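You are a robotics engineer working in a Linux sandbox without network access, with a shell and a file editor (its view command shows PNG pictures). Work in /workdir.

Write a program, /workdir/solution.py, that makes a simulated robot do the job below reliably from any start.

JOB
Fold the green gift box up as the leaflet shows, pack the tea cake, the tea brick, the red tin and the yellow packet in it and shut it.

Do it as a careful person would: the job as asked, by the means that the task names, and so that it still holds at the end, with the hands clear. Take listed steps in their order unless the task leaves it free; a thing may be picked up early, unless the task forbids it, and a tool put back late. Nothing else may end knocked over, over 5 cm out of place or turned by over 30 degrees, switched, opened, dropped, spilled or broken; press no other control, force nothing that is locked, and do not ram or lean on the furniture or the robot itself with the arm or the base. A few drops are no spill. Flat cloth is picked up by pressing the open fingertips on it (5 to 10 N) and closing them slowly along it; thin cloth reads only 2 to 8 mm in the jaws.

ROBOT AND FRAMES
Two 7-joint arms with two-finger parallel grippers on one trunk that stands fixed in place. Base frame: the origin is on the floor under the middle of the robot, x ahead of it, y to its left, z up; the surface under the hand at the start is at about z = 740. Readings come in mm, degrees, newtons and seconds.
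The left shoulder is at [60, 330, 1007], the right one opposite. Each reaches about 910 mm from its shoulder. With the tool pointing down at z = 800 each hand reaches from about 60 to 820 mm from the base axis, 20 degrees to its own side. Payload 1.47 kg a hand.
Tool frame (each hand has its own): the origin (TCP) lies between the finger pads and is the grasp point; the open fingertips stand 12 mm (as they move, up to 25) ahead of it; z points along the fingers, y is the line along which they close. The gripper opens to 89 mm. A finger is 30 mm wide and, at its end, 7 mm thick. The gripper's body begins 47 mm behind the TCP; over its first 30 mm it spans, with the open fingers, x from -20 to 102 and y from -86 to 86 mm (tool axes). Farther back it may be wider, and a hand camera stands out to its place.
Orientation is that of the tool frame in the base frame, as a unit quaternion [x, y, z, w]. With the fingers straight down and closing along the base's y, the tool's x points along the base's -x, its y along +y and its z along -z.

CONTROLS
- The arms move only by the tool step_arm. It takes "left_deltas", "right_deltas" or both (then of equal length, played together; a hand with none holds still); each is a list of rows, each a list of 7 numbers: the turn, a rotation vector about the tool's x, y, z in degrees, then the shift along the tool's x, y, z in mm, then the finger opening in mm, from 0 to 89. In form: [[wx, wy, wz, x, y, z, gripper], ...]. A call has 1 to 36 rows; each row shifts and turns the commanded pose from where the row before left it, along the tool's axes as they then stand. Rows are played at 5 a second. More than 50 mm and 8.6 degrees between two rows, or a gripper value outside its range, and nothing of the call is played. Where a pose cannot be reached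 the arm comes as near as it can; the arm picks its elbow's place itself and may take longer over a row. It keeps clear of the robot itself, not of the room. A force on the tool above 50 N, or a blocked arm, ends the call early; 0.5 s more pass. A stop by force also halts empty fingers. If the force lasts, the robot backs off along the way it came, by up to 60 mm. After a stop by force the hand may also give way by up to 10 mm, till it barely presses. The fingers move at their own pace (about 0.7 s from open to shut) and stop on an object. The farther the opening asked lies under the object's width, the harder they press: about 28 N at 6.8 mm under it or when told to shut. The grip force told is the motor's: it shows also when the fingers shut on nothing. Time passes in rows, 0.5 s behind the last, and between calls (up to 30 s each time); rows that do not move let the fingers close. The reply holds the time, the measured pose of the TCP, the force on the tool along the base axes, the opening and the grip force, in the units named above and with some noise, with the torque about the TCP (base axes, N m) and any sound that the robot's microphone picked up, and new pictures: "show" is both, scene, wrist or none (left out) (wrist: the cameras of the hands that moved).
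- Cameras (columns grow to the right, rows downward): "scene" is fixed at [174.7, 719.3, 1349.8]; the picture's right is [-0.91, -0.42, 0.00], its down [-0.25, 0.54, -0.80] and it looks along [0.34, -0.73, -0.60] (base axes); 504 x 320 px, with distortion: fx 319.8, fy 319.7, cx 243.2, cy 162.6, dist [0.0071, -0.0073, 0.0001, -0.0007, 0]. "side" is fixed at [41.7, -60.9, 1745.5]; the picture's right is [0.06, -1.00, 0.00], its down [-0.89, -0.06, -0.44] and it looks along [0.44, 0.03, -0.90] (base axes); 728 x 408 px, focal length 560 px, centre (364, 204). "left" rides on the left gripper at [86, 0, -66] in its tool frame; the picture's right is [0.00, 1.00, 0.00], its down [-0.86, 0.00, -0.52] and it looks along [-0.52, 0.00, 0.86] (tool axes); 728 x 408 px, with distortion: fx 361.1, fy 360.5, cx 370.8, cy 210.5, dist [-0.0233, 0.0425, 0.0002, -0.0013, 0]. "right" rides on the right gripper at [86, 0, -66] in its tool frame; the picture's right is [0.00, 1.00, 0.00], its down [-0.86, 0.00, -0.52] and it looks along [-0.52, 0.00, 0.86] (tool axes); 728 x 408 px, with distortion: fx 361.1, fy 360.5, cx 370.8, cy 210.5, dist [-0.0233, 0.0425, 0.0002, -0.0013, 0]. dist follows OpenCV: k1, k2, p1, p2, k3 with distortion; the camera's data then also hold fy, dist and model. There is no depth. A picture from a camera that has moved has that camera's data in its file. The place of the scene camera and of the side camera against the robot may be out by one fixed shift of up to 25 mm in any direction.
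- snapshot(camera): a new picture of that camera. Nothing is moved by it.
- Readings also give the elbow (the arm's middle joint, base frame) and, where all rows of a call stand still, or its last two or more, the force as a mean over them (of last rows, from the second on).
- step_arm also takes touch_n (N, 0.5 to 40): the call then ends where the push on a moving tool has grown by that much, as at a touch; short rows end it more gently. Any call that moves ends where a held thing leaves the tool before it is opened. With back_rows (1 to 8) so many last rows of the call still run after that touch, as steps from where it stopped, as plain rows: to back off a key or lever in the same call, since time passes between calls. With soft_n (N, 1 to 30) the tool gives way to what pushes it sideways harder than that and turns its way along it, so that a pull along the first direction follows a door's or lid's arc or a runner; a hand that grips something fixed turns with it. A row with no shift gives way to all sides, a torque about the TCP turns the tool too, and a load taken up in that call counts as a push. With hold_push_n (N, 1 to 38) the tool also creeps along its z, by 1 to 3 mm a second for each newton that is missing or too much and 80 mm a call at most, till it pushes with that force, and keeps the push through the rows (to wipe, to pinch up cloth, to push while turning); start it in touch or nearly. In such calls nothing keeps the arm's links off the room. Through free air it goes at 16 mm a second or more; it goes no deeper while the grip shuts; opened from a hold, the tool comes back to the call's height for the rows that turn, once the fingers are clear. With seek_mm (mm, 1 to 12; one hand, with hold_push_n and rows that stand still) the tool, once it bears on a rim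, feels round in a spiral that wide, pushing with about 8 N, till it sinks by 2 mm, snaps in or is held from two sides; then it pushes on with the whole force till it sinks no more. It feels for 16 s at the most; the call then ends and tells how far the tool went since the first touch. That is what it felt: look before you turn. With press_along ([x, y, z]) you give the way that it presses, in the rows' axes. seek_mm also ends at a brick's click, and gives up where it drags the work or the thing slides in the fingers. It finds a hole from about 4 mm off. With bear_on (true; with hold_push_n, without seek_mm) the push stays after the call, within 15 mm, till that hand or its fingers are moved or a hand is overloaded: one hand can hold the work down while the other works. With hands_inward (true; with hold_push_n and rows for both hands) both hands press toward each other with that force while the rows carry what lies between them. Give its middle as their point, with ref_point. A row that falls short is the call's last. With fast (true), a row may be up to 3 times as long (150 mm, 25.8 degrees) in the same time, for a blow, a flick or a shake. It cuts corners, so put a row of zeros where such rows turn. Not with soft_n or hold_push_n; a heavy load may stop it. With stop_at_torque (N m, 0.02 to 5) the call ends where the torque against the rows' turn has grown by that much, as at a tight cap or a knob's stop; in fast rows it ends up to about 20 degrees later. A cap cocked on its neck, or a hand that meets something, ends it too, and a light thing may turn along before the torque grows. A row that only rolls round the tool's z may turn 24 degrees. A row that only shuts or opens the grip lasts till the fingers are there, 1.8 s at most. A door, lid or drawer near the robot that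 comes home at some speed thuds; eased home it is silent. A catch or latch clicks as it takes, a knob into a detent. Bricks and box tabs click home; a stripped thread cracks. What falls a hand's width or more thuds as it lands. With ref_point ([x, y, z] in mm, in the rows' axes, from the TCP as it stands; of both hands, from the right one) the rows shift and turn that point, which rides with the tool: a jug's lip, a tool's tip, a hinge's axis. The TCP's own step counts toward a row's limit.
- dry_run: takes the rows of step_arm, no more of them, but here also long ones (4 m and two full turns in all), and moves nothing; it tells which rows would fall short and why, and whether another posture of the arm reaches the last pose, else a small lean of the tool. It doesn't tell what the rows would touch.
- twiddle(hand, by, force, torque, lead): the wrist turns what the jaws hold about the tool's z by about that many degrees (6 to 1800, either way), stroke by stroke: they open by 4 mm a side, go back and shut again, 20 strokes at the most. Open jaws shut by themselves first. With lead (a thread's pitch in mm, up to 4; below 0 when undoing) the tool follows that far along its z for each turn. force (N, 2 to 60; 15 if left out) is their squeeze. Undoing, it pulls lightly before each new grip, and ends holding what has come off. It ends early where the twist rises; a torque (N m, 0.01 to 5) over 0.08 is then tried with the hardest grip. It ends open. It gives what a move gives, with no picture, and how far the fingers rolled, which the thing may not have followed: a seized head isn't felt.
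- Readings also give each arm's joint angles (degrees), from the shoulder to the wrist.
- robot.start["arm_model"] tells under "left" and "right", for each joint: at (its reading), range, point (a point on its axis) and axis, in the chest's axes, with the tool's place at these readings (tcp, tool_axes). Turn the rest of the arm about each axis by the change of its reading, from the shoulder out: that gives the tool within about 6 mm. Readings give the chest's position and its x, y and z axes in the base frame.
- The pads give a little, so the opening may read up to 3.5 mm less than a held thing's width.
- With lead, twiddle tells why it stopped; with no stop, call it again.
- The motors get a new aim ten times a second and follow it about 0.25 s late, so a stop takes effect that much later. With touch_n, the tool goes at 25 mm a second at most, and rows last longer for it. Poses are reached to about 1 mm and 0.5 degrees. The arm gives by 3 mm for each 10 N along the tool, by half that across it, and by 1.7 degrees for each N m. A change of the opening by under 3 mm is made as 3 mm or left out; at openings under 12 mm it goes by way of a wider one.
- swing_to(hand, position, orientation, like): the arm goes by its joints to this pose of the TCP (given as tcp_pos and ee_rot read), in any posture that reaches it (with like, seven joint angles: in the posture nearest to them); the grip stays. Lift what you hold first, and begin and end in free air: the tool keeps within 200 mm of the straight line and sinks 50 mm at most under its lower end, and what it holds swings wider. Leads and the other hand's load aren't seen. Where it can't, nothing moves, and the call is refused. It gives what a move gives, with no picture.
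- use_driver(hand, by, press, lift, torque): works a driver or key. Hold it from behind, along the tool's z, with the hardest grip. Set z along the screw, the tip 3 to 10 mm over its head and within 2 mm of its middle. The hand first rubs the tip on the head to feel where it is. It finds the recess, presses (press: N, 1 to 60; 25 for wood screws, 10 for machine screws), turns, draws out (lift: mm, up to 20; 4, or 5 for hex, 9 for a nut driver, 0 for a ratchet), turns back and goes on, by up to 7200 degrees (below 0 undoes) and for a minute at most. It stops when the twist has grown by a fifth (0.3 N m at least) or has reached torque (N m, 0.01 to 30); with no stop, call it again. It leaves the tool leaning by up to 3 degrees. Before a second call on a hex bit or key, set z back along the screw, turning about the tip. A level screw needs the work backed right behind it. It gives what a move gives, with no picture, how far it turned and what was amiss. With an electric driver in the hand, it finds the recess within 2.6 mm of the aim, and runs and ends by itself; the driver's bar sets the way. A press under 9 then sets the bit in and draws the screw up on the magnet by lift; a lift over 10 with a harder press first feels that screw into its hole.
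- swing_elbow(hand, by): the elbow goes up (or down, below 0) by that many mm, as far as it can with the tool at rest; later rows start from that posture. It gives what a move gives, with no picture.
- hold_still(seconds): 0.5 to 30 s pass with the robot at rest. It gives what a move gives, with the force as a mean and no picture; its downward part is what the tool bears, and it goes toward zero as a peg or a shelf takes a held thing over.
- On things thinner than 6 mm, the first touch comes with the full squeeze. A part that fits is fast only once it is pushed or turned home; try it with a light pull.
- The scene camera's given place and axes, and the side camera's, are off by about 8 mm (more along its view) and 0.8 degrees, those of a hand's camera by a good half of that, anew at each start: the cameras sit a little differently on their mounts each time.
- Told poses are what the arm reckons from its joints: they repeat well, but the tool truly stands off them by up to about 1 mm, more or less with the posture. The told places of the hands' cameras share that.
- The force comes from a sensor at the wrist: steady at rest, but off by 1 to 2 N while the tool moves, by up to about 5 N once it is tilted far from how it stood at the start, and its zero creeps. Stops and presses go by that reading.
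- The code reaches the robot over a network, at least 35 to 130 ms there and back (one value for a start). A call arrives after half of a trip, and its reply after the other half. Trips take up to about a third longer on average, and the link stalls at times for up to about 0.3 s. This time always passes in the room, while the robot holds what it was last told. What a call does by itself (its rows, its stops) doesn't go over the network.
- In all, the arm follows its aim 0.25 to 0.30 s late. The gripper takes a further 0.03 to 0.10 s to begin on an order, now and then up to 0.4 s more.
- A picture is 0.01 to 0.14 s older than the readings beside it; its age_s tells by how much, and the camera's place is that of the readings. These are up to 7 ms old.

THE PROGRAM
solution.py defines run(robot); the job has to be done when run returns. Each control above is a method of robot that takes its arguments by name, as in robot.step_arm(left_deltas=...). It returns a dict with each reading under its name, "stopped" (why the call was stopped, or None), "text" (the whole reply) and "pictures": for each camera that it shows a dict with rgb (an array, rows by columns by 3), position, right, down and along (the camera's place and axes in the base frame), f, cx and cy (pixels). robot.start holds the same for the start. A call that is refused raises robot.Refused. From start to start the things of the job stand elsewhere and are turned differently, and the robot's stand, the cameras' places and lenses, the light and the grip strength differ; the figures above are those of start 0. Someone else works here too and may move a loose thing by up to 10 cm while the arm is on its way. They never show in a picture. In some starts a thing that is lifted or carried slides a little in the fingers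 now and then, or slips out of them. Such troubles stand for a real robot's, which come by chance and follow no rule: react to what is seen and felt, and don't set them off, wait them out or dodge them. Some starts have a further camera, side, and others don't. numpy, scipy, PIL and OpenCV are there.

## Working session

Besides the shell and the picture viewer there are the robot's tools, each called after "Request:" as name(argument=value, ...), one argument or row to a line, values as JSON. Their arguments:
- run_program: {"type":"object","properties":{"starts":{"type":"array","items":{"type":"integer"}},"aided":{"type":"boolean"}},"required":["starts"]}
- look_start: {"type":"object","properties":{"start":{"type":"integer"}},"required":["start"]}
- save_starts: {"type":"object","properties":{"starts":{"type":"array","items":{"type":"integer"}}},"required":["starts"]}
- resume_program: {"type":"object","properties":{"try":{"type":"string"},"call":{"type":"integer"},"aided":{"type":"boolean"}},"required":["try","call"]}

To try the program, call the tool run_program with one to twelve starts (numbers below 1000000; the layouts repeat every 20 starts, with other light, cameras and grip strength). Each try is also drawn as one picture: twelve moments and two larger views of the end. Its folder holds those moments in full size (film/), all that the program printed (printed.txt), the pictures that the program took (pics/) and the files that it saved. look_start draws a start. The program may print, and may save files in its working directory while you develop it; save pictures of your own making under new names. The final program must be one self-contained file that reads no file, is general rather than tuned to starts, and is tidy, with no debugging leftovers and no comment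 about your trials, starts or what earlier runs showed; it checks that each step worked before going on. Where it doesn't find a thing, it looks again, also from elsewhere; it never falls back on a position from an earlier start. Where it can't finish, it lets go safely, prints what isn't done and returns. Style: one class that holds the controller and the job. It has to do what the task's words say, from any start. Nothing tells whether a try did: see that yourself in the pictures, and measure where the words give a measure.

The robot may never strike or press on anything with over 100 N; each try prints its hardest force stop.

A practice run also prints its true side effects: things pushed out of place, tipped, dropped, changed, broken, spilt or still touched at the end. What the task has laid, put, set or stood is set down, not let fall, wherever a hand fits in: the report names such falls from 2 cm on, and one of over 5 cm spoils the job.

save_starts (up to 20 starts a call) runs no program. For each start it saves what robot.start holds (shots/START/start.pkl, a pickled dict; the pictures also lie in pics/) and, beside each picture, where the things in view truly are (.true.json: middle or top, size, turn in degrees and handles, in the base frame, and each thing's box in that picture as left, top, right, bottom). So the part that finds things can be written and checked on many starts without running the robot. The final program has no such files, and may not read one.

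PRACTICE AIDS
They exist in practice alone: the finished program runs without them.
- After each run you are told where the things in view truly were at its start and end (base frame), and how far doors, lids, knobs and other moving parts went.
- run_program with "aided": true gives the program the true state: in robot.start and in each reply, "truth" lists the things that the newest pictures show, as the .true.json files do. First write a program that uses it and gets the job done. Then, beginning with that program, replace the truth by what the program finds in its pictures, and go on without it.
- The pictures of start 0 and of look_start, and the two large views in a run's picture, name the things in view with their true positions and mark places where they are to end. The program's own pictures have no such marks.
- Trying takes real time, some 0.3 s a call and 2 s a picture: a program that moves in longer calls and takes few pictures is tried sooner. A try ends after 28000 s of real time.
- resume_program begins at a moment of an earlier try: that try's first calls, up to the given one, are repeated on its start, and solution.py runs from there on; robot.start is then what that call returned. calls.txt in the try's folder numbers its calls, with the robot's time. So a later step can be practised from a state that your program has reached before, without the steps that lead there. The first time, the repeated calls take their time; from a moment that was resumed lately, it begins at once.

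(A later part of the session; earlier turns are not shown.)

```bash
cd /workdir; cat src/40_pack.py src/50_shut.py src/60_job.py src/90_dev.py src/05_dev.py
```

```text
    # ---- packing

    def grasps(self, tea):
        """Upright hand poses, at a tea's foot, that take it by its width and leave the fingers room."""
        seen = self.teas[tea.name]
        others = np.array([[*other.spot, self.table] for name, other in self.teas.items() if name != tea.name]).reshape(-1, 3)
        raised = self.corners[self.corners[:, 2] > 2 * CARD]
        foot = self.to_box([*seen.spot, self.table])
        foot[2] = CARD * (abs(foot[0]) < 100 and -90 < foot[1] < 295)
        found = []
        for roll in np.arange(0, 180, tea.symmetry or 45):
            pose = Pose(foot, aim(-Z, turn(Z, seen.heading + roll - self.yaw) @ X), tea.width + 24)
            fingers = [(foot + side * (pose.gap / 2 + 4) * pose.axes[:, 1])[:2] for side in (1, -1)]
            found.append((min(cdist(fingers, self.to_box(others)[:, :2]).min(initial=99) - 30, cdist(fingers, raised[:, :2]).min(initial=99)), pose))
        most = max(room for room, _ in found)
        return [pose for room, pose in found if room >= min(most, 22)]

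    def carrying_way(self, grasp, spot, height, facing, lean, grip):
        """Way points over a tea, down at it, up with it, over a spot and down there; the hand may lean toward the robot."""
        tilt = turn(Y, lean * np.sign((turn(Z, self.yaw) @ grasp.axes)[0, 0]))
        taken, put = grasp.axes @ tilt, (grasp.axes if facing is None else aim(-Z, facing)) @ tilt
        here, there = (foot + (3.5 + 15 * sind(lean)) * Z for foot in (grasp.tip, spot))
        return [Pose(here + 75 * Z, taken, grasp.gap), Pose(here, taken, grasp.gap), Pose(here + (height - grasp.tip[2]) * Z, taken, grip),
                Pose(there + (height - spot[2]) * Z, put, grip), Pose(there, put, grip)]

    def holds(self, hand, tea):
        return abs(self.width(hand) - tea.width + 1) < 3.2

    def hover_over(self, tea, spot, height, facings):
        """Brings a hand over a tea and takes a closer look; gives the hand and the way points to carry the tea by."""
        for _ in range(4):
            before = self.teas[tea.name] = self.teas.get(tea.name) or self.find_tea(tea)
            plan, (_, down, up, over, placed) = self.best_plan([(lean / 2, self.carrying_way(grasp, spot, height, facing, lean, tea.width - 5))
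                                                                for lean, grasp, facing in product((0, 20), self.grasps(tea), facings)])
            hand = self.travel(plan)
            seen = self.spotted(tea, [self.sight(hand)], before.spot, (90, 90), 1)
            if not seen:
                del self.teas[tea.name]
                continue
            self.teas[tea.name] = seen
            shift = turn(Z, -self.yaw) @ [*(seen.spot - before.spot), 0]
            spin = wrap(seen.heading - before.heading, tea.symmetry) if tea.symmetry else 0
            if np.linalg.norm(shift) < 15 and abs(spin) < 15:
                return hand, [Pose(pose.tip + shift, turn(Z, spin) @ pose.axes, pose.gap) for pose in (down, up)] + [over, placed]
        raise Failure(f"the {tea.name} is never where it was seen")

    def pick_up(self, hand, tea, down, grip):
        self.move(hand, [down._replace(tip=down.tip + 28 * Z)] * 2)
        if not self.move(hand, [down], step=5, touch_n=6):
            raise Failure(f"the fingers met something at the {tea.name}")
        self.move(hand, [down._replace(gap=gap) for gap in [tea.width + 8] * 3 + [grip] * 3])
        self.rep('grip', [hand], []) #D
        if not self.holds(hand, tea):
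            self.shift(hand, 0, gap=down.gap)
            raise Failure(f"the {tea.name} is not between the fingers")

    def bring(self, hand, tea, way, **options):
        """Moves a held tea; tells whether it got to the end of the way."""
        arrived = self.move(hand, way, carrying=True, **options)
        if not self.holds(hand, tea):
            raise Failure(f"the {tea.name} slipped out")
        return arrived

    def lower(self, hand, tea, placed):
        """Lowers a held tea till it stands; tells whether that is about as low as it should be."""
        if self.bring(hand, tea, [placed._replace(tip=placed.tip + 8 * Z)], step=5, touch_n=6):
            self.bring(hand, tea, [placed._replace(tip=placed.tip - 4 * Z)], step=1.5, touch_n=4)
        self.rep('down', [hand], []) #D
        return self.pose(hand, aimed=False).tip[2] < placed.tip[2] + 14

    def carry(self, tea, spot, height, facings):
        """Takes a tea at a height to a spot (box frame) and sets it down, facing one of some ways or (None) as it was.

        If something is in its way, the tea goes back to where it came from.
        """
        hand, (down, up, over, placed) = self.hover_over(tea, spot, height, facings)
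        self.pick_up(hand, tea, down, up.gap)
        seen = self.teas.pop(tea.name)
        delivered = self.bring(hand, tea, [up, over, over], step=28) and self.lower(hand, tea, placed)
        if not delivered:
            self.bring(hand, tea, [self.pose(hand)._replace(tip=np.array([*self.pose(hand).tip[:2], over.tip[2]])), up], step=28)
            placed = down._replace(gap=up.gap)
            self.lower(hand, tea, placed)
        self.shift(hand, 0, gap=tea.width + 8)
        self.shift(hand, 70 * Z, step=25)
        spin = Rotation.from_matrix(placed.axes @ down.axes.T).as_rotvec(degrees=True)[2]
        self.teas[tea.name] = Match(seen.score, self.to_base(placed.tip)[:2], seen.heading + spin)
        if not delivered:
            raise Failure(f"something is in the way of the {tea.name}")

    def pack(self, tea):
        self.set_down[tea.name] = False
        self.carry(tea, np.array([*tea.place, CARD]), WALL + 12, (Y, -Y))
        self.set_down[tea.name] = True

    def packed(self, tea):
        """Whether a tea was set down in the box and shows at its place there."""
        seen = self.set_down.get(tea.name) and self.spotted(tea, self.sights, self.origin, (85, 85), 1.5)
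        if seen:
            self.teas[tea.name] = seen
        return bool(seen) and np.linalg.norm(self.to_box([*seen.spot, 0])[:2] - tea.place) < 14

    # ---- shutting

    @staticmethod
    def on_lid(back, lid, along, off=0.0):
        """A point so far along the lid and so far off its inner side, with the back wall and the lid at these angles from the table."""
        return (np.array([0, 81.6, 1.5]) + 47 * np.array([0, cosd(back), sind(back)])
                + along * np.array([0, cosd(lid), sind(lid)]) + off * np.array([0, -sind(lid), cosd(lid)]))

    @staticmethod
    def shoehorn(lean, x=0.0, offset=0.0):
        """Fingertips on the front wall's top, leaning outward, with their narrow sides just inside the wall."""
        axes = aim(sind(lean) * Y - cosd(lean) * Z, -Y)
        return Pose(np.array([x, -82.5, WALL]) + 3 * axes[:, 0] + offset, axes, 36)

    def behind_lid(self, back, lid, radius, lean=30, clear=0.0):
        """Fingers, leaning back, whose narrow sides or tips touch the lid's outer face so far from its hinge."""
        axes, outward = aim(-sind(lean) * Y - cosd(lean) * Z, Y), sind(lid) * Y - cosd(lid) * Z
        if lid + lean < 90:
            return Pose(self.on_lid(back, lid, LID + 1.5, -1.5) + (LID - radius) * axes[:, 2] + (15 + clear) * axes[:, 0], axes, 36)
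        return Pose(self.on_lid(back, lid, radius, -1.5) + (15 * abs(outward @ axes[:, 0]) + clear) * outward, axes, 36)

    def wing_way(self, side):
        """Way points to take a wing by its faces and raise the lid and the back wall by it."""
        def pinch(angle, gap=0, out=0):
            along = sind(angle - 32) * Y - cosd(angle - 32) * Z
            return Pose(self.on_lid(angle, angle, 85, 18) + side * 83 * X - out * along, aim(along, -Y), gap)

        return [pinch(0, 30, 55), pinch(0, 30), *(pinch(angle) for angle in (0, 12, 24, 36, 48, 60, 45, 30)), pinch(30, 30), pinch(30, 30, 55)]

    def hold_front(self, ways):
        """One hand presses on the front wall's top while the other goes to one of some ways; gives that hand and its way."""
        (holder, worker), (_, way) = self.best_pair([([(None, [self.shoehorn(22, 0, 70 * Z), self.shoehorn(22)])], [(way, way) for way in ways])])
        return self.take_places(holder, worker, self.shoehorn(22), -20 * Z), way

    def lid_slope(self):
        return self.folds["back"] + self.folds["lid"]

    def lift_lid(self):
        """Bends the back wall up so far that the lid stays off the table."""
        names = ['back', 'lid', 'tuck'] #D
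        hand, way = self.hold_front([self.wing_way(side) for side in (1, -1)])
        self.move(hand, [way[1]] * 2 + [way[2]] * 4, step=25)
        self.rep('pinch', [hand, OTHER[hand]], names) #D
        self.move(hand, way[3:8], step=20, carrying=True)
        self.rep('lift', [hand, OTHER[hand]], names) #D
        self.state = self.robot.hold_still(seconds=4)
        self.move(hand, way[8:], step=25)
        self.let_go(OTHER[hand])
        self.expect({"back": 20})

    def spread_sides(self):
        """Pushes both sides out as far as they go, so that the lid's wings will pass between them."""
        hand, way = self.hold_front([[Pose(np.array([side * x, y, z]), aim(-Z, -X), 0) for side in (1, -1)
                                      for x, z in ((58, 95), (58, 36), (68, 36), (74, 36), (74, 36), (74, 36), (58, 36))] for y in (35, 15, 55)])
        self.move(hand, way[:7] + way[8:], step=12)
        self.rep('spread', [hand], ['right side', 'left side']) #D
        self.let_go(hand)
        self.let_go(OTHER[hand])

    def swinging_way(self):
        """Way points to get behind the lid and to swing it over till the tuck flap is near the front wall.

        The back wall has to stand before the wings come down. A lid that was bent before is therefore pushed next to its hinge.
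        """
        back, slope = self.folds["back"], self.lid_slope()
        if slope < 85:
            radius = np.interp(slope, [25, 59, 100], [125, 130, 105])
            steps = [(38, 42, 130), (50, 59, 130), (65, 80, 120), (80, 100, 108), (90, 115, 100), (90, 130, 100), (90, 143, 101)]
            steps = [step for step in steps if step[1] > slope + 5]
        else:
            radius, bend = 15, min(self.folds["lid"], 55)
            steps = [(max(back, 75), max(back, 75) + bend, 15), (92, 92 + bend, 15), (91, 151, 30)]
        outside = self.behind_lid(back, slope, radius, clear=24)
        return [outside._replace(tip=outside.tip + 70 * Z + 30 * Y), outside,
                *(self.behind_lid(*step) for step in [(back, slope, radius), *steps, (90, 155, 102)])]

    def shut(self):
        """Swings the lid over; the other hand holds the box by its front wall and guides the tuck flap in behind it."""
        names = ['back', 'lid', 'tuck'] #D
        if self.lid_slope() < 75:
            self.spread_sides()
            self.look(["back", "lid"])
        hand, way = self.hold_front([self.swinging_way()])
        other, press = OTHER[hand], self.pose(OTHER[hand]).tip - self.shoehorn(22).tip
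        self.move(hand, way[1:2], step=30)
        self.move(hand, way[2:-3], step=15)
        if not self.move(hand, way[-3:], step=5, touch_n=12):
            self.rep('caught', [hand], names + ['right wing', 'left wing', 'right side', 'left side']) #D
            raise Failure("the lid's wings catch on the sides")
        self.rep('push', [hand], names) #D
        tucking = ((157, 12), (160, 4), (164, 0), (168, 0), (172, 0))
        self.move_both({hand: [self.behind_lid(90, lid, 103) for lid, _ in tucking],
                        other: [self.shoehorn(lean, 0, press) for _, lean in tucking]}, step=2, swing=2)
        self.rep('tuck', [hand, other], names) #D
        self.move(other, [self.shoehorn(12, 0, press), self.shoehorn(15, 0, 3 * Z), self.shoehorn(22, 0, 20 * Z - 20 * Y)._replace(gap=40)], step=10)
        self.move(hand, [self.behind_lid(90, lid, 103) for lid in (176, 180, 182)], step=3)
        self.rep('press', [hand], names) #D
        self.state = self.robot.hold_still(seconds=10)
        self.shift(hand, 40 * Z, step=5)
        self.rep('free', [hand], names + ['right wing', 'left wing', 'right side', 'left side']) #D
        self.expect({"back": 90, "lid": 90, "tuck": 88, "right wing": 88, "left wing": 88})

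    # ---- the job

    def folded(self, *creases):
        return all(self.folds[name] >= LEAST_FOLD[name] for name in creases)

    def steps(self):
        """The steps of the job, in the leaflet's order."""
        def fold(goal, action, done, doubtful):
            def with_room():
                self.insist(Step("make room", self.make_room, self.has_room, []))
                action()

            return Step(goal, with_room, done, doubtful)

        def flap(flap):
            return fold(f"raise the {flap.name}", partial(self.raise_flap, flap), partial(self.folded, flap.name),
                        [[name] for name, (parent, _) in PANELS.items() if flap.name in (name, parent)])

        def ears(end, where):
            names = [f"{side} {where} ear" for side in ("right", "left")]
            return fold(f"turn the {where} ears in", partial(self.fold_ears, end), partial(self.folded, *names),
                        [[name] for name in ("right side", "left side", *names)])

        front = fold("lock the front wall", self.fold_front, lambda: self.locked and self.folded("front"),
                     [["front", "top", "inner"], ["right side"], ["left side"]])
        packing = [Step(f"pack the {tea.name}", partial(self.pack, tea), partial(self.packed, tea), []) for tea in TEAS]
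        # What later work may have disturbed comes up once more before the lid hides it.
        return [*map(flap, SIDES), ears(1, "back"), ears(-1, "front"), front, *map(flap, (*WINGS, TUCK)), ears(1, "back"), *packing, *packing,
                Step("lift the lid", self.lift_lid, lambda: self.lid_slope() > 11, [["back", "lid"]]),
                Step("shut the lid", self.shut, lambda: self.lid_slope() > 175 and self.folded("back"), [["back", "lid"]])]

    def insist(self, step):
        """Does a step and looks at what came of it, till the pictures show that it is done."""
        failed = []
        for _ in range(6):
            if step.done():
                return
            self.followed, self.failed = [], failed
            log("==", step.goal, "t=%.0f" % self.state["time_s"], "cpu=%.0f" % time.process_time()) #D
            try:
                step.action()
                self.alarms = 0
            except (Failure, self.robot.Refused) as trouble:
                print(f"Trouble while trying to {step.goal}: {trouble}.")
                self.back_off()
            failed, self.failed = failed + self.followed, []
            self.look(*step.doubtful)
        if not step.done():
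            raise Failure(f"could not {step.goal}")

    def back_off(self):
        """Takes both hands off the work, the one that holds it down last."""
        for hand in sorted(HANDS, key=lambda hand: hand == self.holder):
            if self.pose(hand, aimed=False).tip[2] < 150:
                with suppress(Failure):
                    self.let_go(hand)

    def work(self, first=0):
        steps = self.steps()[first:]
        try:
            if not first: #D
                self.survey()
            while steps:
                self.insist(steps[0])
                del steps[0]
            print("The box is folded, packed and shut.")
        except (Failure, self.robot.Refused) as trouble:
            print(f"Giving up: {trouble}. Not done: {'; '.join(dict.fromkeys(step.goal for step in steps))}.")
            self.back_off()
        for hand in HANDS:
            with suppress(Failure):
                self.park(hand)

    def rep(self, m, hands, names): #D
        snd = [l for l in self.state.get('text', '').split('\n') if 'sound' in l or 'click' in l.lower() or 'heard' in l] #D
        a = truth(self, self.state) #D
        if names and DEEP: a = see(self, quiet=True) #D
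        log(' ', m, *[f"{h[0]} {self.pose(h, False).tip} F{self.force(h)} g{self.width(h)}" for h in hands], *[f"{"".join(w[0] for w in n.split()) if " " in n else n}={a[n]:.0f}" for n in names if n in a], *(['box %.0f %.0f %.0f %.0f %.0f' % a['box']] if 'box' in a else []), *snd) #D

    def compare_truth(self, m, sights, v): #D
        a = self.__dict__.get('ang', {}) #D
        b = a.get('box', (self.origin[0], self.origin[1], 0, self.yaw)) #D
        log(' ', m, 'mis %.3f' % self.misfit(sights, v), 'vs truth %.1f %.1f %.1f' % (v['x'] - b[0], v['y'] - b[1], wrap(v['yaw'] - b[3])), 'vs last %.1f %.1f %.1f' % (v['x'] - self.origin[0], v['y'] - self.origin[1], v['yaw'] - self.yaw), #D
            *[f"{''.join(w[0] for w in n.split()) if ' ' in n else n}={v[n]:.0f}" + (f"/{a[n]:.0f}" if n in a else "") for n in self.folds if m == 'look' and (abs(v[n]) > 1 or abs(a.get(n, 0)) > 2)]) #D

    def compare_tea(self, tea, seen, least): #D
        t = self.__dict__.get('tr', {}).get(tea.name) #D
        if seen.score < least: return #D
        if not t and not TEAS_LOG and tea.name in self.teas and np.linalg.norm(seen.spot - self.teas[tea.name].spot) < 8: return #D
        if t and not TEAS_LOG and np.linalg.norm(seen.spot - t['centre'][:2]) < 6: return #D
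        log(' ', tea.name, '%.2f' % seen.score, seen.spot - (t['centre'][:2] if t else 0), round(wrap(seen.heading - (t['yaw'] if t else 0), tea.symmetry)) if tea.symmetry else '') #D

    def dump(self): #D
        d = {k: getattr(self, k) for k in ('table', 'table_edge', 'mounts', 'tints', 'set_down', 'locked')} #D
        d.update(belief=self.belief(), leaflet=tuple(self.leaflet), teas={k: tuple(v) for k, v in self.teas.items()}) #D
        pickle.dump(d, open('state_%06.1f.pkl' % self.state['time_s'], 'wb')) #D
import pickle, time
ARM={'left': {'at': [39.02, -17.59, -15.07, 122.69, -4.7, 74.37, -154.1], 'range': [[-175.0, 175.0], [-116.0, 118.0], [-175.0, 175.0], [-3.0, 181.0], [-175.0, 175.0], [-95.0, 178.0], [-175.0, 175.0]], 'point': [[60.0, 330.0, 0.0], [60.0, 330.0, 0.0], [-8.8, 385.8, 279.3], [37.3, 365.9, 294.6], [355.6, 218.5, 276.8], [355.6, 218.5, 276.8], [424.0, 185.4, 179.8]], 'axis': [[0.0, 0.0, -1.0], [0.6296, 0.7769, 0.0], [0.2348, -0.1903, -0.9532], [0.4154, 0.9062, -0.0786], [-0.8664, 0.4205, 0.2692], [0.4367, 0.8996, 0.0003], [-0.0003, -0.0002, 1.0]], 'slides': [False, False, False, False, False, False, False], 'tcp': [424.0, 185.4, 30.0], 'tool_axes': [[-1.0, -0.0001, -0.0003], [-0.0001, 1.0, 0.0002], [0.0003, 0.0002, -1.0]]}, 'right': {'at': [85.84, -22.77, -51.11, 115.88, -17.88, 79.39, -139.61], 'range': [[-175.0, 175.0], [-116.0, 118.0], [-175.0, 175.0], [-3.0, 181.0], [-175.0, 175.0], [-95.0, 178.0], [-175.0, 175.0]], 'point': [[60.0, -330.0, 0.0], [60.0, -330.0, 0.0], [51.8, -443.1, 270.2], [94.7, -415.8, 282.9], [376.8, -206.9, 292.5], [376.8, -206.9, 292.5], [434.8, -157.6, 195.5]], 'axis': [[0.0, 0.0, 1.0], [-0.9974, 0.0726, 0.0], [-0.0281, -0.3861, 0.922], [-0.5741, 0.7614, 0.3013], [0.7486, 0.6371, -0.1838], [-0.6482, 0.7615, -0.0005], [0.0006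, -0.0002, -1.0]], 'slides': [False, False, False, False, False, False, False], 'tcp': [434.8, -157.7, 45.7], 'tool_axes': [[-1.0, -0.0004, -0.0006], [-0.0004, 1.0, -0.0002], [0.0006, -0.0002, -1.0]]}}
np.set_printoptions(precision=1,suppress=True,linewidth=200)
def log(*a,**k): print(*a,**k)
DEEP=True; TEAS_LOG=False
SH={'front wall':'front','wall top':'top','inner wall':'inner','back wall':'back','lid':'lid','lid flap':'tuck','right lid wing':'right wing','left lid wing':'left wing',**{n:n for n in ('right front ear','left front ear','right back ear','left back ear','right side','left side')}}
def truth(job,o,setbox=False):
    a={}
    for t in o.get('truth',[]):
        n=t['name'].replace('green gift box ','')
        if n in SH: a[SH[n]]=t['now']
        elif n=='green gift box':
            a['box']=(*t['centre'],t['yaw'],t['tilt'])
            if setbox: job.expect({'x':t['centre'][0],'y':t['centre'][1],'yaw':t['yaw']})
        elif 'centre' in t: job.__dict__.setdefault('tr',{})[n]=t
    job.__dict__.setdefault('ang',{}).update(a); return a
def see(job,msg='',cams=('side',),setbox=False,quiet=False):
    a={}
    for c in cams: a.update(truth(job,job.robot.snapshot(camera=c if c in job.robot.start.get('pictures',{}) else 'scene'),setbox))
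    if not quiet: print('SEE',msg,' '.join(f'{k}={v}' for k,v in sorted(a.items()) if k=='box' or abs(v)>.9))
    return a
```

```bash
cd /workdir; cat src/24_vision.py src/25_see.py; cat w/lg.sh; cat mk.sh w/full.py
```

```text
    # ---- pictures

    def sight(self, hand):
        """Takes a picture with a hand's camera."""
        picture = self.robot.snapshot(camera=hand)["pictures"][hand]
        lens = np.array([[picture["f"], 0, picture["cx"]], [0, picture.get("fy", picture["f"]), picture["cy"]], [0, 0, 1]])
        rgb = cv2.undistort(np.ascontiguousarray(picture["rgb"]), lens, np.array(picture.get("dist", [0] * 5), float)).astype(np.float32)
        if hand not in self.tints:
            lit = rgb[rgb.sum(axis=2) > 120]
            by_warmth = lit[np.argsort(lit[:, 0] / (lit[:, 1] + 1))]
            self.tints[hand] = (WOOD / np.median(by_warmth[len(lit) * 5 // 10:len(lit) * 9 // 10], axis=0)).astype(np.float32)
        rgb *= self.tints[hand]
        sight = Sight(hand, rgb, None, lens, np.array(picture["position"], float),
                      np.column_stack([picture["right"], picture["down"], picture["along"]]))
        hidden = (rgb.max(axis=2) < np.where(self.covered(sight, hand), 45, 4)) | self.covered(sight, OTHER[hand])
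        return sight._replace(clear=cv2.erode(np.float32(~hidden), np.ones((7, 7)), borderValue=0))

    def covered(self, sight, hand):
        """The part of a picture that an arm may cover."""
        mask = np.zeros(sight.rgb.shape[:2], np.uint8)
        middles, radii = self.spheres(hand, self.joints(hand)[None], self.gap[hand])
        for point, radius in zip(self.in_camera(sight, middles[0]), radii):
            if point[2] > radius:
                cv2.circle(mask, np.round(self.pixels(sight, point)).astype(int).tolist(), int(1.3 * radius * sight.lens[0, 0] / point[2]), 1, -1)
        return mask > 0

    def in_camera(self, sight, points, mount=None):
        """Points of the base frame in a camera's frame; a mount is the camera's shift and turn from its told place."""
        mount = self.mounts[sight.hand] if mount is None else mount
        return ((points - sight.place) @ sight.axes - mount[:3]) @ Rotation.from_rotvec(mount[3:], degrees=True).as_matrix()

    @staticmethod
    def pixels(sight, points):
        return points[..., :2] / np.maximum(points[..., 2:], 1) * np.diag(sight.lens)[:2] + sight.lens[:2, 2]

    def coloured(self, sights, colour, points):
        """How much of a colour the pictures show at a grid of points; nearer cameras count more."""
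        amount, weight = 0, 1e-3
        for sight in sights:
            seen = self.in_camera(sight, points)
            where = self.pixels(sight, seen).astype(np.float32)
            worth = cv2.remap(sight.clear, where, None, cv2.INTER_LINEAR) * (400 / np.maximum(seen[..., 2], 100)) ** 4
            amount, weight = amount + worth * colour(cv2.remap(sight.rgb, where, None, cv2.INTER_LINEAR)), weight + worth
        return (amount / weight).astype(np.float32)

    def search(self, sights, colour, pattern, size, heights, headings, middle=(600, 0), extent=(450, 700), grain=2.0):
        """Looks within so far of a spot for a pattern of a size, whose colour shows at all these heights over the table."""
        xs, ys = (np.arange(at - far, at + far, grain) for at, far in zip(middle, extent))
        amount = np.min([self.coloured(sights, colour, np.stack(np.broadcast_arrays(xs[:, None], ys, self.table + height), axis=-1))
                         for height in heights], axis=0)
        best = Match(-1, None, 0)
        across = grain * np.arange(-int(size / grain), int(size / grain) + 1)
        for heading in headings:
            inside, outside = pattern(across[:, None] * cosd(heading) + across * sind(heading), across * cosd(heading) - across[:, None] * sind(heading))
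            scores = cv2.filter2D(amount, -1, (inside / inside.sum() - outside / outside.sum()).astype(np.float32), borderType=cv2.BORDER_CONSTANT)
            i, j = np.unravel_index(scores.argmax(), scores.shape)
            if scores[i, j] > best.score:
                best = Match(float(scores[i, j]), np.array([xs[i], ys[j]]), float(heading))
        return best

    @staticmethod
    def faces(folds):
        """Each panel's corners on its inner and its outer face (box frame) with the creases at these angles, the lowest first."""
        frames, faces = {"floor": (np.eye(3), np.zeros(3))}, {}
        for name, (parent, outline) in PANELS.items():
            corners = np.c_[outline, np.full(len(outline), CARD / 2)]
            if parent:
                (axes, shift), bent = frames[parent], turn(corners[0] - corners[-1], folds[name])
                frames[name] = axes @ bent, shift + axes @ (corners[0] - bent @ corners[0])
            axes, shift = frames[name]
            faces[name] = corners @ axes.T + shift + np.array([1, -1])[:, None, None] * CARD / 2 * axes[:, 2]
        return dict(sorted(faces.items(), key=lambda item: item[1][..., 2].mean()))

    def placed(self, points, values):
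        """Points of the box in the base frame, with the box where the values have it."""
        return points @ turn(Z, values["yaw"]).T + [values["x"], values["y"], self.table]

    def drawn(self, sight, shrink, values):
        """How green each pixel of a shrunk picture would be; the card's cut edges are not green."""
        faces = self.faces(values)
        mount = np.array([values.get(i, known) for i, known in enumerate(self.mounts[sight.hand])])
        points = self.in_camera(sight, self.placed(np.vstack([pair.reshape(-1, 3) for pair in faces.values()]), values), mount)
        pixels = np.round(16 * np.clip((self.pixels(sight, points) + 0.5) * 3 / shrink - 0.5, -1e5, 1e5)).astype(np.int32)
        size = np.array(sight.clear.shape) // shrink
        image, first = np.zeros(3 * size, np.uint8), 0
        for name, pair in faces.items():
            inner, outer = slice(first, first + len(pair[0])), slice(first + len(pair[0]), first + 2 * len(pair[0]))
            first = outer.stop
            near, far = (inner, outer) if (points[outer][0] - points[inner][0]) @ points[inner][0] > 0 else (outer, inner)
            if pair[..., 2].max() > 2 * CARD:
                cv2.fillPoly(image, [pixels[far]], 255 * (name in ("front", "top", "inner", "back", "lid")), shift=4)
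            cv2.fillPoly(image, [pixels[near]], 255, shift=4)
        return cv2.resize(image, size[::-1].tolist(), interpolation=cv2.INTER_AREA).astype(np.float32) / 255

    def without_teas(self, sight, values):
        """Where a picture is clear and shows neither a tea nor, once packing has begun, the inside of the box."""
        clear, cube = sight.clear.copy(), np.array(list(product((-1, 1), (-1, 1), (0, 1))))
        blocks = [cube * [30, 30, 24] + [*seen.spot, self.table] for seen in self.teas.values()]
        if self.set_down:
            blocks.append(self.placed(cube * [72, 68, 24], values))
        for points in (self.in_camera(sight, block) for block in blocks):
            if points[:, 2].min() > 30:
                cv2.fillConvexPoly(clear, cv2.convexHull(np.round(self.pixels(sight, points)).astype(np.int32)), 0)
        return clear

    @staticmethod
    def shrunk(image, shrink):
        rows, columns = np.array(image.shape) // shrink
        return cv2.resize(image[:rows * shrink, :columns * shrink], (int(columns), int(rows)), interpolation=cv2.INTER_AREA)

    def comparer(self, sights, shrink, about):
        """A function that tells, pixel by pixel, how the box as some values describe it differs from the shrunk pictures."""
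        seen = [(self.shrunk(greenness(sight.rgb) * clear, shrink), self.shrunk(clear, shrink))
                for sight in sights for clear in [self.without_teas(sight, about)]]
        return lambda values: np.concatenate([cv2.GaussianBlur(self.drawn(sight, shrink, values) * clear - green, (0, 0), 1).ravel()
                                              for sight, (green, clear) in zip(sights, seen)])

    def belief(self):
        return {"x": self.origin[0], "y": self.origin[1], "yaw": self.yaw, **self.folds}

    def believe(self, values):
        self.origin, self.yaw = np.array([values["x"], values["y"]]), values["yaw"]
        self.folds = {name: values[name] for name in self.folds}
        self.corners = np.vstack([np.linspace(inner, np.roll(inner, 1, axis=0), 4, endpoint=False).reshape(-1, 3)
                                  for inner, _ in self.faces(self.folds).values()])

    def expect(self, folds):
        self.believe({**self.belief(), **folds})

    def fitted(self, sights, values, doubts, shrinks):
        """Adjusts the values that are in doubt (by so much each) till the box looks as in the pictures."""
        names, doubt = list(doubts), np.array(list(doubts.values()), float)
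        nudge = np.array([{"x": 0.6, "y": 0.6, "yaw": 0.2, 0: 0.6, 1: 0.6, 2: 1, 3: 0.1, 4: 0.1, 5: 0.15}.get(name, 1.2) for name in names])
        first = numbers = np.array([values[name] for name in names], float)
        for shrink in shrinks:
            compare = self.comparer(sights, shrink, {**values, **dict(zip(names, numbers))})

            def misses(numbers):
                return compare({**values, **dict(zip(names, numbers))})

            for _ in range(3 if shrink < 8 else 8):
                slopes = np.array([(misses(numbers + step) - misses(numbers - step)) / (2 * step.sum()) for step in np.diag(nudge * shrink)])
                change = np.linalg.solve(slopes @ slopes.T * shrink + np.diag(doubt ** -2),
                                         slopes @ misses(numbers) * shrink + (numbers - first) / doubt ** 2)
                numbers = numbers - change
                if np.abs(change / nudge).max() < 0.4 * shrink:
                    break
        return {**values, **dict(zip(names, numbers))}

    def likeliest(self, sights, values, grid, shrink):
        """Tries every combination of some values on a grid, and keeps the one that looks most as in the pictures."""
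        compare = self.comparer(sights, shrink, values)
        return min(({**values, **dict(zip(grid, numbers))} for numbers in product(*grid.values())), key=lambda tried:
                   shrink * (compare(tried) ** 2).sum() + sum(abs(tried[name] - values[name]) for name in grid) / 20)

    def misfit(self, sights, values):
        """The share of the box's picture, with the green that adjoins it and a margin, that is not as the values have it."""
        near = []
        for sight in sights:
            drawn = self.drawn(sight, 2, values) > 0.5
            _, patches = cv2.connectedComponents((drawn | (self.shrunk(greenness(sight.rgb) * sight.clear, 2) > 0.8)).astype(np.uint8))
            near.append(cv2.dilate(np.isin(patches, patches[drawn]).astype(np.float32), np.ones((9, 9))).ravel())
        return (self.comparer(sights, 2, values)(values) ** 2 * np.concatenate(near)).sum() / (np.sum(near) + 1)

    # ---- looking

    def view(self, hand, target, roll=0.0, sideways=25.0, distance=350.0, alone=True):
        """Brings a hand's camera over a spot on the table (base frame); the hand is rolled and leans to its own side."""
        side, ways = 1 if hand == "left" else -1, []
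        for handicap, forward in zip(range(0, 10, 2), (-8, 0, 10, 20, 30)):
            axes = turn(Z, -self.yaw) @ turn(X, -side * sideways) @ turn(Y, -forward) @ aim(-Z, turn(Z, side * roll) @ -X)
            ways.append((handicap, [Pose(self.to_box([*target, self.table]) + axes @ [0.23 * distance, 0, -distance], axes, 89)]))
        self.travel(self.best_plan(ways, [hand], [False])[0], alone)

    def overview(self, x, y):
        """Pictures from high over the table, so far ahead and so far to either side."""
        for hand, side in zip(HANDS, (1, -1)):
            self.view(hand, (x, side * y), 0, 0, 400, hand == HANDS[0])
        return [self.sight(hand) for hand in HANDS]

    def box_middle(self):
        return self.to_base((self.corners.min(axis=0) + self.corners.max(axis=0)) / 2)[:2]

    def box_sights(self, roll=0.0):
        for hand in HANDS:
            self.view(hand, self.box_middle(), roll, alone=hand == HANDS[0])
        return [self.sight(hand) for hand in HANDS]

    def note_leaflet(self, sights):
        seen = self.search(sights, whiteness, leaflet_pattern, 290, [CARD], range(-40, 41, 2), (750, 0), (400, 600), 4)
        if seen.score > (0.7 if self.leaflet else 0.4):
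            self.leaflet = seen

    def note_teas(self, sights):
        """Follows the teas outside the box that someone has moved."""
        for tea in TEAS:
            if tea.name in self.teas and not self.set_down.get(tea.name):
                seen = self.spotted(tea, sights, self.teas[tea.name].spot, (140, 140))
                if seen and np.linalg.norm(seen.spot - self.teas[tea.name].spot) > 25:
                    self.teas[tea.name] = seen

    def survey(self):
        """Finds the blank, the leaflet, the table's edge and height and the teas, and learns how the cameras sit."""
        for x, y in OVERVIEWS:
            sights = self.overview(x, y)
            blank = self.search(sights, greenness, blank_pattern, 380, [CARD], range(0, 360, 5), grain=5)
            if blank.score < 0.5:
                continue
            self.expect({"x": blank.spot[0], "y": blank.spot[1], "yaw": blank.heading})
            for hand, roll in product(HANDS, (-70, 70)):
                self.view(hand, self.box_middle(), roll, 10)
                sights.append(self.sight(hand))
            self.note_leaflet(sights)
            self.feel_table()
            if self.calibrate(sights):
                self.note_leaflet(sights)
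                self.table_edge = self.search(sights, woodness, edge_pattern, 510, [0], [0], (300, 0), (250, 500), 4).spot[0]
                self.teas = {tea.name: seen for tea in TEAS for seen in [self.spotted(tea, sights)] if seen}
                log("survey", self.table, self.table_edge, self.leaflet, self.mounts) #D
                return self.look()
        raise Failure("the flat gift box was not found")

    def feel_table(self):
        """Learns the table's height from a touch on the box's floor."""
        plan, (over, down) = self.best_plan([(lean / 3, [self.pressing(CARD * Z, turn(Z, -self.yaw) @ -X, lean, lift) for lift in (30, 0)])
                                             for lean in (0, 12, 24)])
        hand = self.travel(plan)
        if self.move(hand, [down._replace(tip=down.tip - 25 * Z)], step=3, touch_n=4):
            raise Failure("the table was not felt")
        self.table += self.pose(hand, aimed=False).tip[2] - down.tip[2]
        self.let_go(hand)

    def calibrate(self, sights):
        """Learns each camera's mount from its pictures of the flat blank; tells whether they all agree."""
        turned = self.to_base([0, 136, 0])
        for start in (self.belief(), {**self.belief(), "x": turned[0], "y": turned[1], "yaw": self.yaw + 180}):
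            misfits = []
            for hand in HANDS:
                own = [sight for sight in sights if sight.hand == hand]
                start = self.fitted(own, {**start, **dict.fromkeys(MOUNT_DOUBT, 0)}, {**PLACE_DOUBT, **MOUNT_DOUBT}, (8, 4, 2, 1))
                self.mounts[hand] = np.array([start[i] for i in MOUNT_DOUBT])
                misfits.append(self.misfit(own, start))
            log("calibrate %.4f %.4f" % tuple(misfits)) #D
            if max(misfits) < 0.01:
                self.believe(start)
                return True
        return False

    @staticmethod
    def any_angles(creases):
        return dict.fromkeys(creases, range(-45 if creases[0].endswith("ear") else 0, 121, 5 * len(creases)))

    def measure(self, sights, values, doubtful):
        """Fits the box to the pictures; each group of doubtful creases may be bent by any amount."""
        values = self.fitted(sights, values, PLACE_DOUBT, (8, 4))
        for _ in range(2):
            for group in doubtful:
                values = self.likeliest(sights, values, self.any_angles(group), 2 if len(group) == 1 else 4)
            values = self.fitted(sights, values, {**PLACE_DOUBT, **{name: 10 for group in doubtful for name in group}}, (4, 2))
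        return self.fitted(sights, values, {**PLACE_DOUBT, **{name: 3 for name in self.folds if values[name] and name not in self.locked}}, (1,))

    def recognised(self, sights, doubtful):
        """The values that fit the pictures best; the search widens till the box looks as in them."""
        before, found = self.belief(), []
        shapes = [self.any_angles(group) for group in doubtful]
        around = {name: before[name] + np.arange(-3, 4) * step for name, step in (("x", 35), ("y", 35), ("yaw", 12))}
        for grids, unsure in (([], []), (shapes, []), ([around], []), ([*shapes, around], [[name] for name in self.folds])):
            values = before
            for grid in grids:
                values = self.likeliest(sights, values, grid, 8)
            found.append(self.measure(sights, values, doubtful + unsure))
            if self.misfit(sights, found[-1]) < 0.015:
                break
        log("searches", len(found)) if len(found) > 1 else 0 #D
        return min(found, key=lambda values: self.misfit(sights, values))

    def look(self, *doubtful):
        """Measures where the box stands, how far its creases are bent and where the teas in sight are."""
        for roll in (0, 50, -40):
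            with suppress(Failure):
                sights = self.box_sights(roll)
                values = self.recognised(sights, [group for group in doubtful if group[0] not in self.locked])
                self.compare_truth("look", sights, values) #D
                if self.misfit(sights, values) < 0.05:
                    self.believe(values)
                    self.note_leaflet(sights)
                    self.note_teas(sights)
                    self.sights = sights
                    self.dump() #D
                    return
        raise Failure("the box can't be made out")

    def confirm(self, hand):
        """Makes sure, from where a hand hovers, that the box still stands about where it was seen.

        One close picture can mislead, so each alarm, which leads to a proper look, widens what passes for the same step.
        """
        sights = [self.sight(hand)]
        values = self.fitted(sights, self.belief(), {"x": 3, "y": 3, "yaw": 1}, (8, 4, 2))
        self.compare_truth("hover", sights, values) #D
        near = np.array([*self.pose(hand).tip[:2], 0])
        shift, misfit = np.linalg.norm(self.placed(near, values) - self.to_base(near)), self.misfit(sights, values)
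        log('  shift %.1f' % shift) if shift > 4 else 0 #D
        if max(shift / 9, misfit / 0.08) > 1 + self.alarms:
            self.alarms += 1
            raise Failure("the box seems to have moved")

    def on_card(self, spot):
        x, y, _ = self.to_box([*spot, 0])
        return abs(x) < 72 and -75 < y < 275

    def spotted(self, tea, sights, middle=(540, 0), extent=(360, 700), grain=2.0):
        """Where the pictures show a tea, on the table or on the card; None if they don't."""
        near = max(middle[0] - extent[0], self.table_edge - 10)
        middle, extent = ((near + middle[0] + extent[0]) / 2, middle[1]), ((middle[0] + extent[0] - near) / 2, extent[1])
        for colour, pattern, heights, period, least, needs_card in tea.signs:
            seen = self.search(sights, colour, pattern, 48, heights, np.arange(0, period, 4 * grain), middle, extent, grain)
            if seen.score > least and seen.spot[0] > self.table_edge + 12 and (not needs_card or self.on_card(seen.spot)):
                self.compare_tea(tea, seen, least) #D
                return seen
        return None

    def find_tea(self, tea):
        """Looks all over the table for a tea."""
        for overview in (None, *OVERVIEWS):
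            seen = self.spotted(tea, self.overview(*overview) if overview else self.box_sights())
            if seen:
                return seen
        raise Failure(f"the {tea.name} was not found")
#!/bin/sh
# usage: lg.sh run from to
sed -n "/$2/,/$3/p" /workdir/runs/$1*/printed.txt | grep -v "^  hover mis 0.00" | sed -E 's/ box ([-0-9]+ [-0-9]+) 74[0-9] / @\1 /; s/ front=90\/[0-9]+ top=87\/[0-9]+ inner=93\/[0-9]+//; s/ rs=90\/[0-9]+ ls=90\/[0-9]+ rfe=90\/[0-9]+ lfe=90\/[0-9]+//; s/  +/ /g; s/; the commanded pose is now the measured one//' | cut -c1-190
cd /workdir; cat src/[0-9]*.py "$@" > solution.py; python3 -m py_compile solution.py

class Tap:
    def __init__(s,r): s.r=r; s.job=None
    def __getattr__(s,n): return getattr(s.r,n)
    def snapshot(s,camera):
        o=s.r.snapshot(camera=camera); truth(s.job,o); return o
def run(robot):
    global DEEP
    DEEP='truth' in robot.start
    t=Tap(robot); b=t.job=GiftBoxJob(t); truth(b,robot.start); log('wall',time.strftime('%H:%M:%S'))
    b.work()
    log('end t=%.0f cpu=%.0f'%(b.state['time_s'],time.process_time()),time.strftime('%H:%M:%S'))
```

```bash
cd /workdir; grep -n "^==\|Trouble\|Giving" runs/071_start52/printed.txt | cut -c1-120; w/lg.sh 071_start52 "== lock the front" "== raise the tuck" | grep -v "^ edge\|^ preload"
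```

```text
5:== raise the right side t=83 cpu=30
6:== make room t=83 cpu=31
30:== raise the left side t=216 cpu=48
42:== turn the back ears in t=297 cpu=60
50:== turn the front ears in t=374 cpu=72
58:== lock the front wall t=454 cpu=84
80:== raise the right wing t=580 cpu=93
106:== raise the left wing t=698 cpu=105
119:== raise the tuck t=788 cpu=116
130:== pack the tea cake t=867 cpu=122
134:== pack the tea brick t=912 cpu=129
138:== pack the red tin t=963 cpu=137
142:== pack the yellow packet t=999 cpu=143
146:== lift the lid t=1048 cpu=151
154:== shut the lid t=1104 cpu=160
167:Trouble while trying to shut the lid: the lid's wings catch on the sides.
170:== shut the lid t=1215 cpu=219
182:Trouble while trying to shut the lid: the lid's wings catch on the sides.
185:== shut the lid t=1342 cpu=252
197:Trouble while trying to shut the lid: the lid's wings catch on the sides.
200:== shut the lid t=1458 cpu=299
212:Trouble while trying to shut the lid: the box seems to have moved.
215:== shut the lid t=1589 cpu=387
228:Trouble while trying to shut the lid: the lid's wings catch on the sides.
231:== shut the lid t=1734 cpu=477
244:Trouble while trying to shut the lid: the lid's wings catch on the sides.
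247:Giving up: could not shut the lid. Not done: shut the lid.
== lock the front wall t=454 cpu=84
pair 26 ('right', 22, 23, 50, 0, 1, 0)
 hover mis 0.011 vs truth -0.4 -2.1 -0.1 vs last -1.0 -2.9 0.1
 press r [ 1.9 44. 8.4] F[ 3.3 8.3 37.6] g33.5 @494 -16 -163 0
 square l [ -1. -168. 54.4] F[ 0.3 -0.4 0. ] g55.8 front=0 top=1 inner=-0 rs=86 ls=90 rfe=89 lfe=89 @494 -15 -163 0
 first l [ 4.4 -127.1 43.6] F[ 0.3 -2.7 0.3] g56.6 inner=40 front=8 top=10 @494 -16 -163 0
 laden [ 0.4 -2.8 0.3] [0.1 0.1 0. ]
 pinch l [ 0.1 -90.8 47.8] F[ 1.4 -1.3 -1. ] g3.5 front=79 top=3 inner=9 rs=86 ls=90 rfe=89 lfe=89 @494 -16 -163 0
 behind l [ -0.2 -152.9 55.3] F[0.3 0. 0. ] g25.4 front=39 top=37 inner=17 rs=86 ls=90 rfe=89 lfe=89 @495 -16 -163 0
 up l [ -0.4 -70.6 51.5] F[-0.5 -1.5 1.7] g31.6 front=90 top=53 inner=26 rs=86 ls=90 rfe=92 lfe=90 @495 -16 -163 0
 roll l [ -0.4 -68.2 10.1] F[ 0.1 -0.7 1.4] g29.2 front=89 top=97 inner=55 rs=90 ls=90 rfe=90 lfe=90 @495 -16 -163 0
 clamp l [ 0.5 -72.9 6.9] F[0.1 5.6 3.4] g19.1 front=89 top=80 inner=87 @495 -16 -163 0
 clamp l [ 1.7 -78. 7.6] F[ 4.3 -2.7 9.2] g9.4 front=90 top=72 inner=108 @494 -16 -163 0
 press l [ 0.5 -77.7 49.2] F[-0.7 0.6 23.7] g0.0 @494 -16 -163 0
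 home 2 l [ 0.4 -78.4 64.4] F[ 0.2 -0.2 -0.1] g0.0 front=89 top=87 inner=92 @494 -16 -163 0
 look mis 0.003 vs truth 0.2 2.0 0.1 vs last -2.4 0.1 0.3 rbe=93/93 lbe=91/92
== raise the right wing t=580 cpu=93
pair 12 ('left', 22, 22, 31, 1, 0, 0)
 press l [-12.1 175.7 4.3] F[-5.2 -3.6 30.2] g64.7 @492 -17 -163 0
 first r [ 74. 242.7 34.2] F[-0.2 0.2 -0.2] g51.1 rw=0 @492 -17 -162 0
 laden [-0.1 0.1 -0.3] [-0.1 0.1 -0.3]
 first r [ 71.7 242.1 34.3] F[-0.1 -0.2 -0.4] g50.3 rw=0 @492 -17 -161 0
 laden [ 0. -0.3 -0.2] [ 0. 0. -0.2]
 first r [ 72.9 244.2 33.2] F[12.4 2.7 5.6] g53.8 rw=46 @491 -18 -160 0
 laden [12.2 2.6 5.8] [-0.1 -0.1 -0.2]
 second r [ 42.5 242.6 23.3] F[ 3.7 -0.9 2.3] g17.9 rw=141 @491 -18 -160 0
 look mis 0.003 vs truth 0.4 1.5 -0.1 vs last -1.9 -1.5 2.9 rbe=93/92 lbe=91/92 rw=82/84
== raise the left wing t=698 cpu=105
pair 10 ('left', 20, 18, 48, 2, 1, 0)
 press l [ 14.3 174.4 8.6] F[ 5.7 1.1 30.3] g63.6 @490 -18 -160 0
 first r [-78. 246.7 28.7] F[-13.6 3. 4.8] g55.0 lw=38 @493 -18 -162 0
 laden [-13.6 2.7 5.2] [-0.3 -0.2 0.4]
 second r [-49.1 242.7 23.1] F[-2.4 -0.8 5. ] g17.2 lw=134 @493 -18 -162 0
 look mis 0.004 vs truth 0.8 1.9 0.3 vs last 3.5 0.4 -1.7 rbe=93/92 lbe=91/92 rw=82/84 lw=82/134
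== raise the tuck t=788 cpu=116
```

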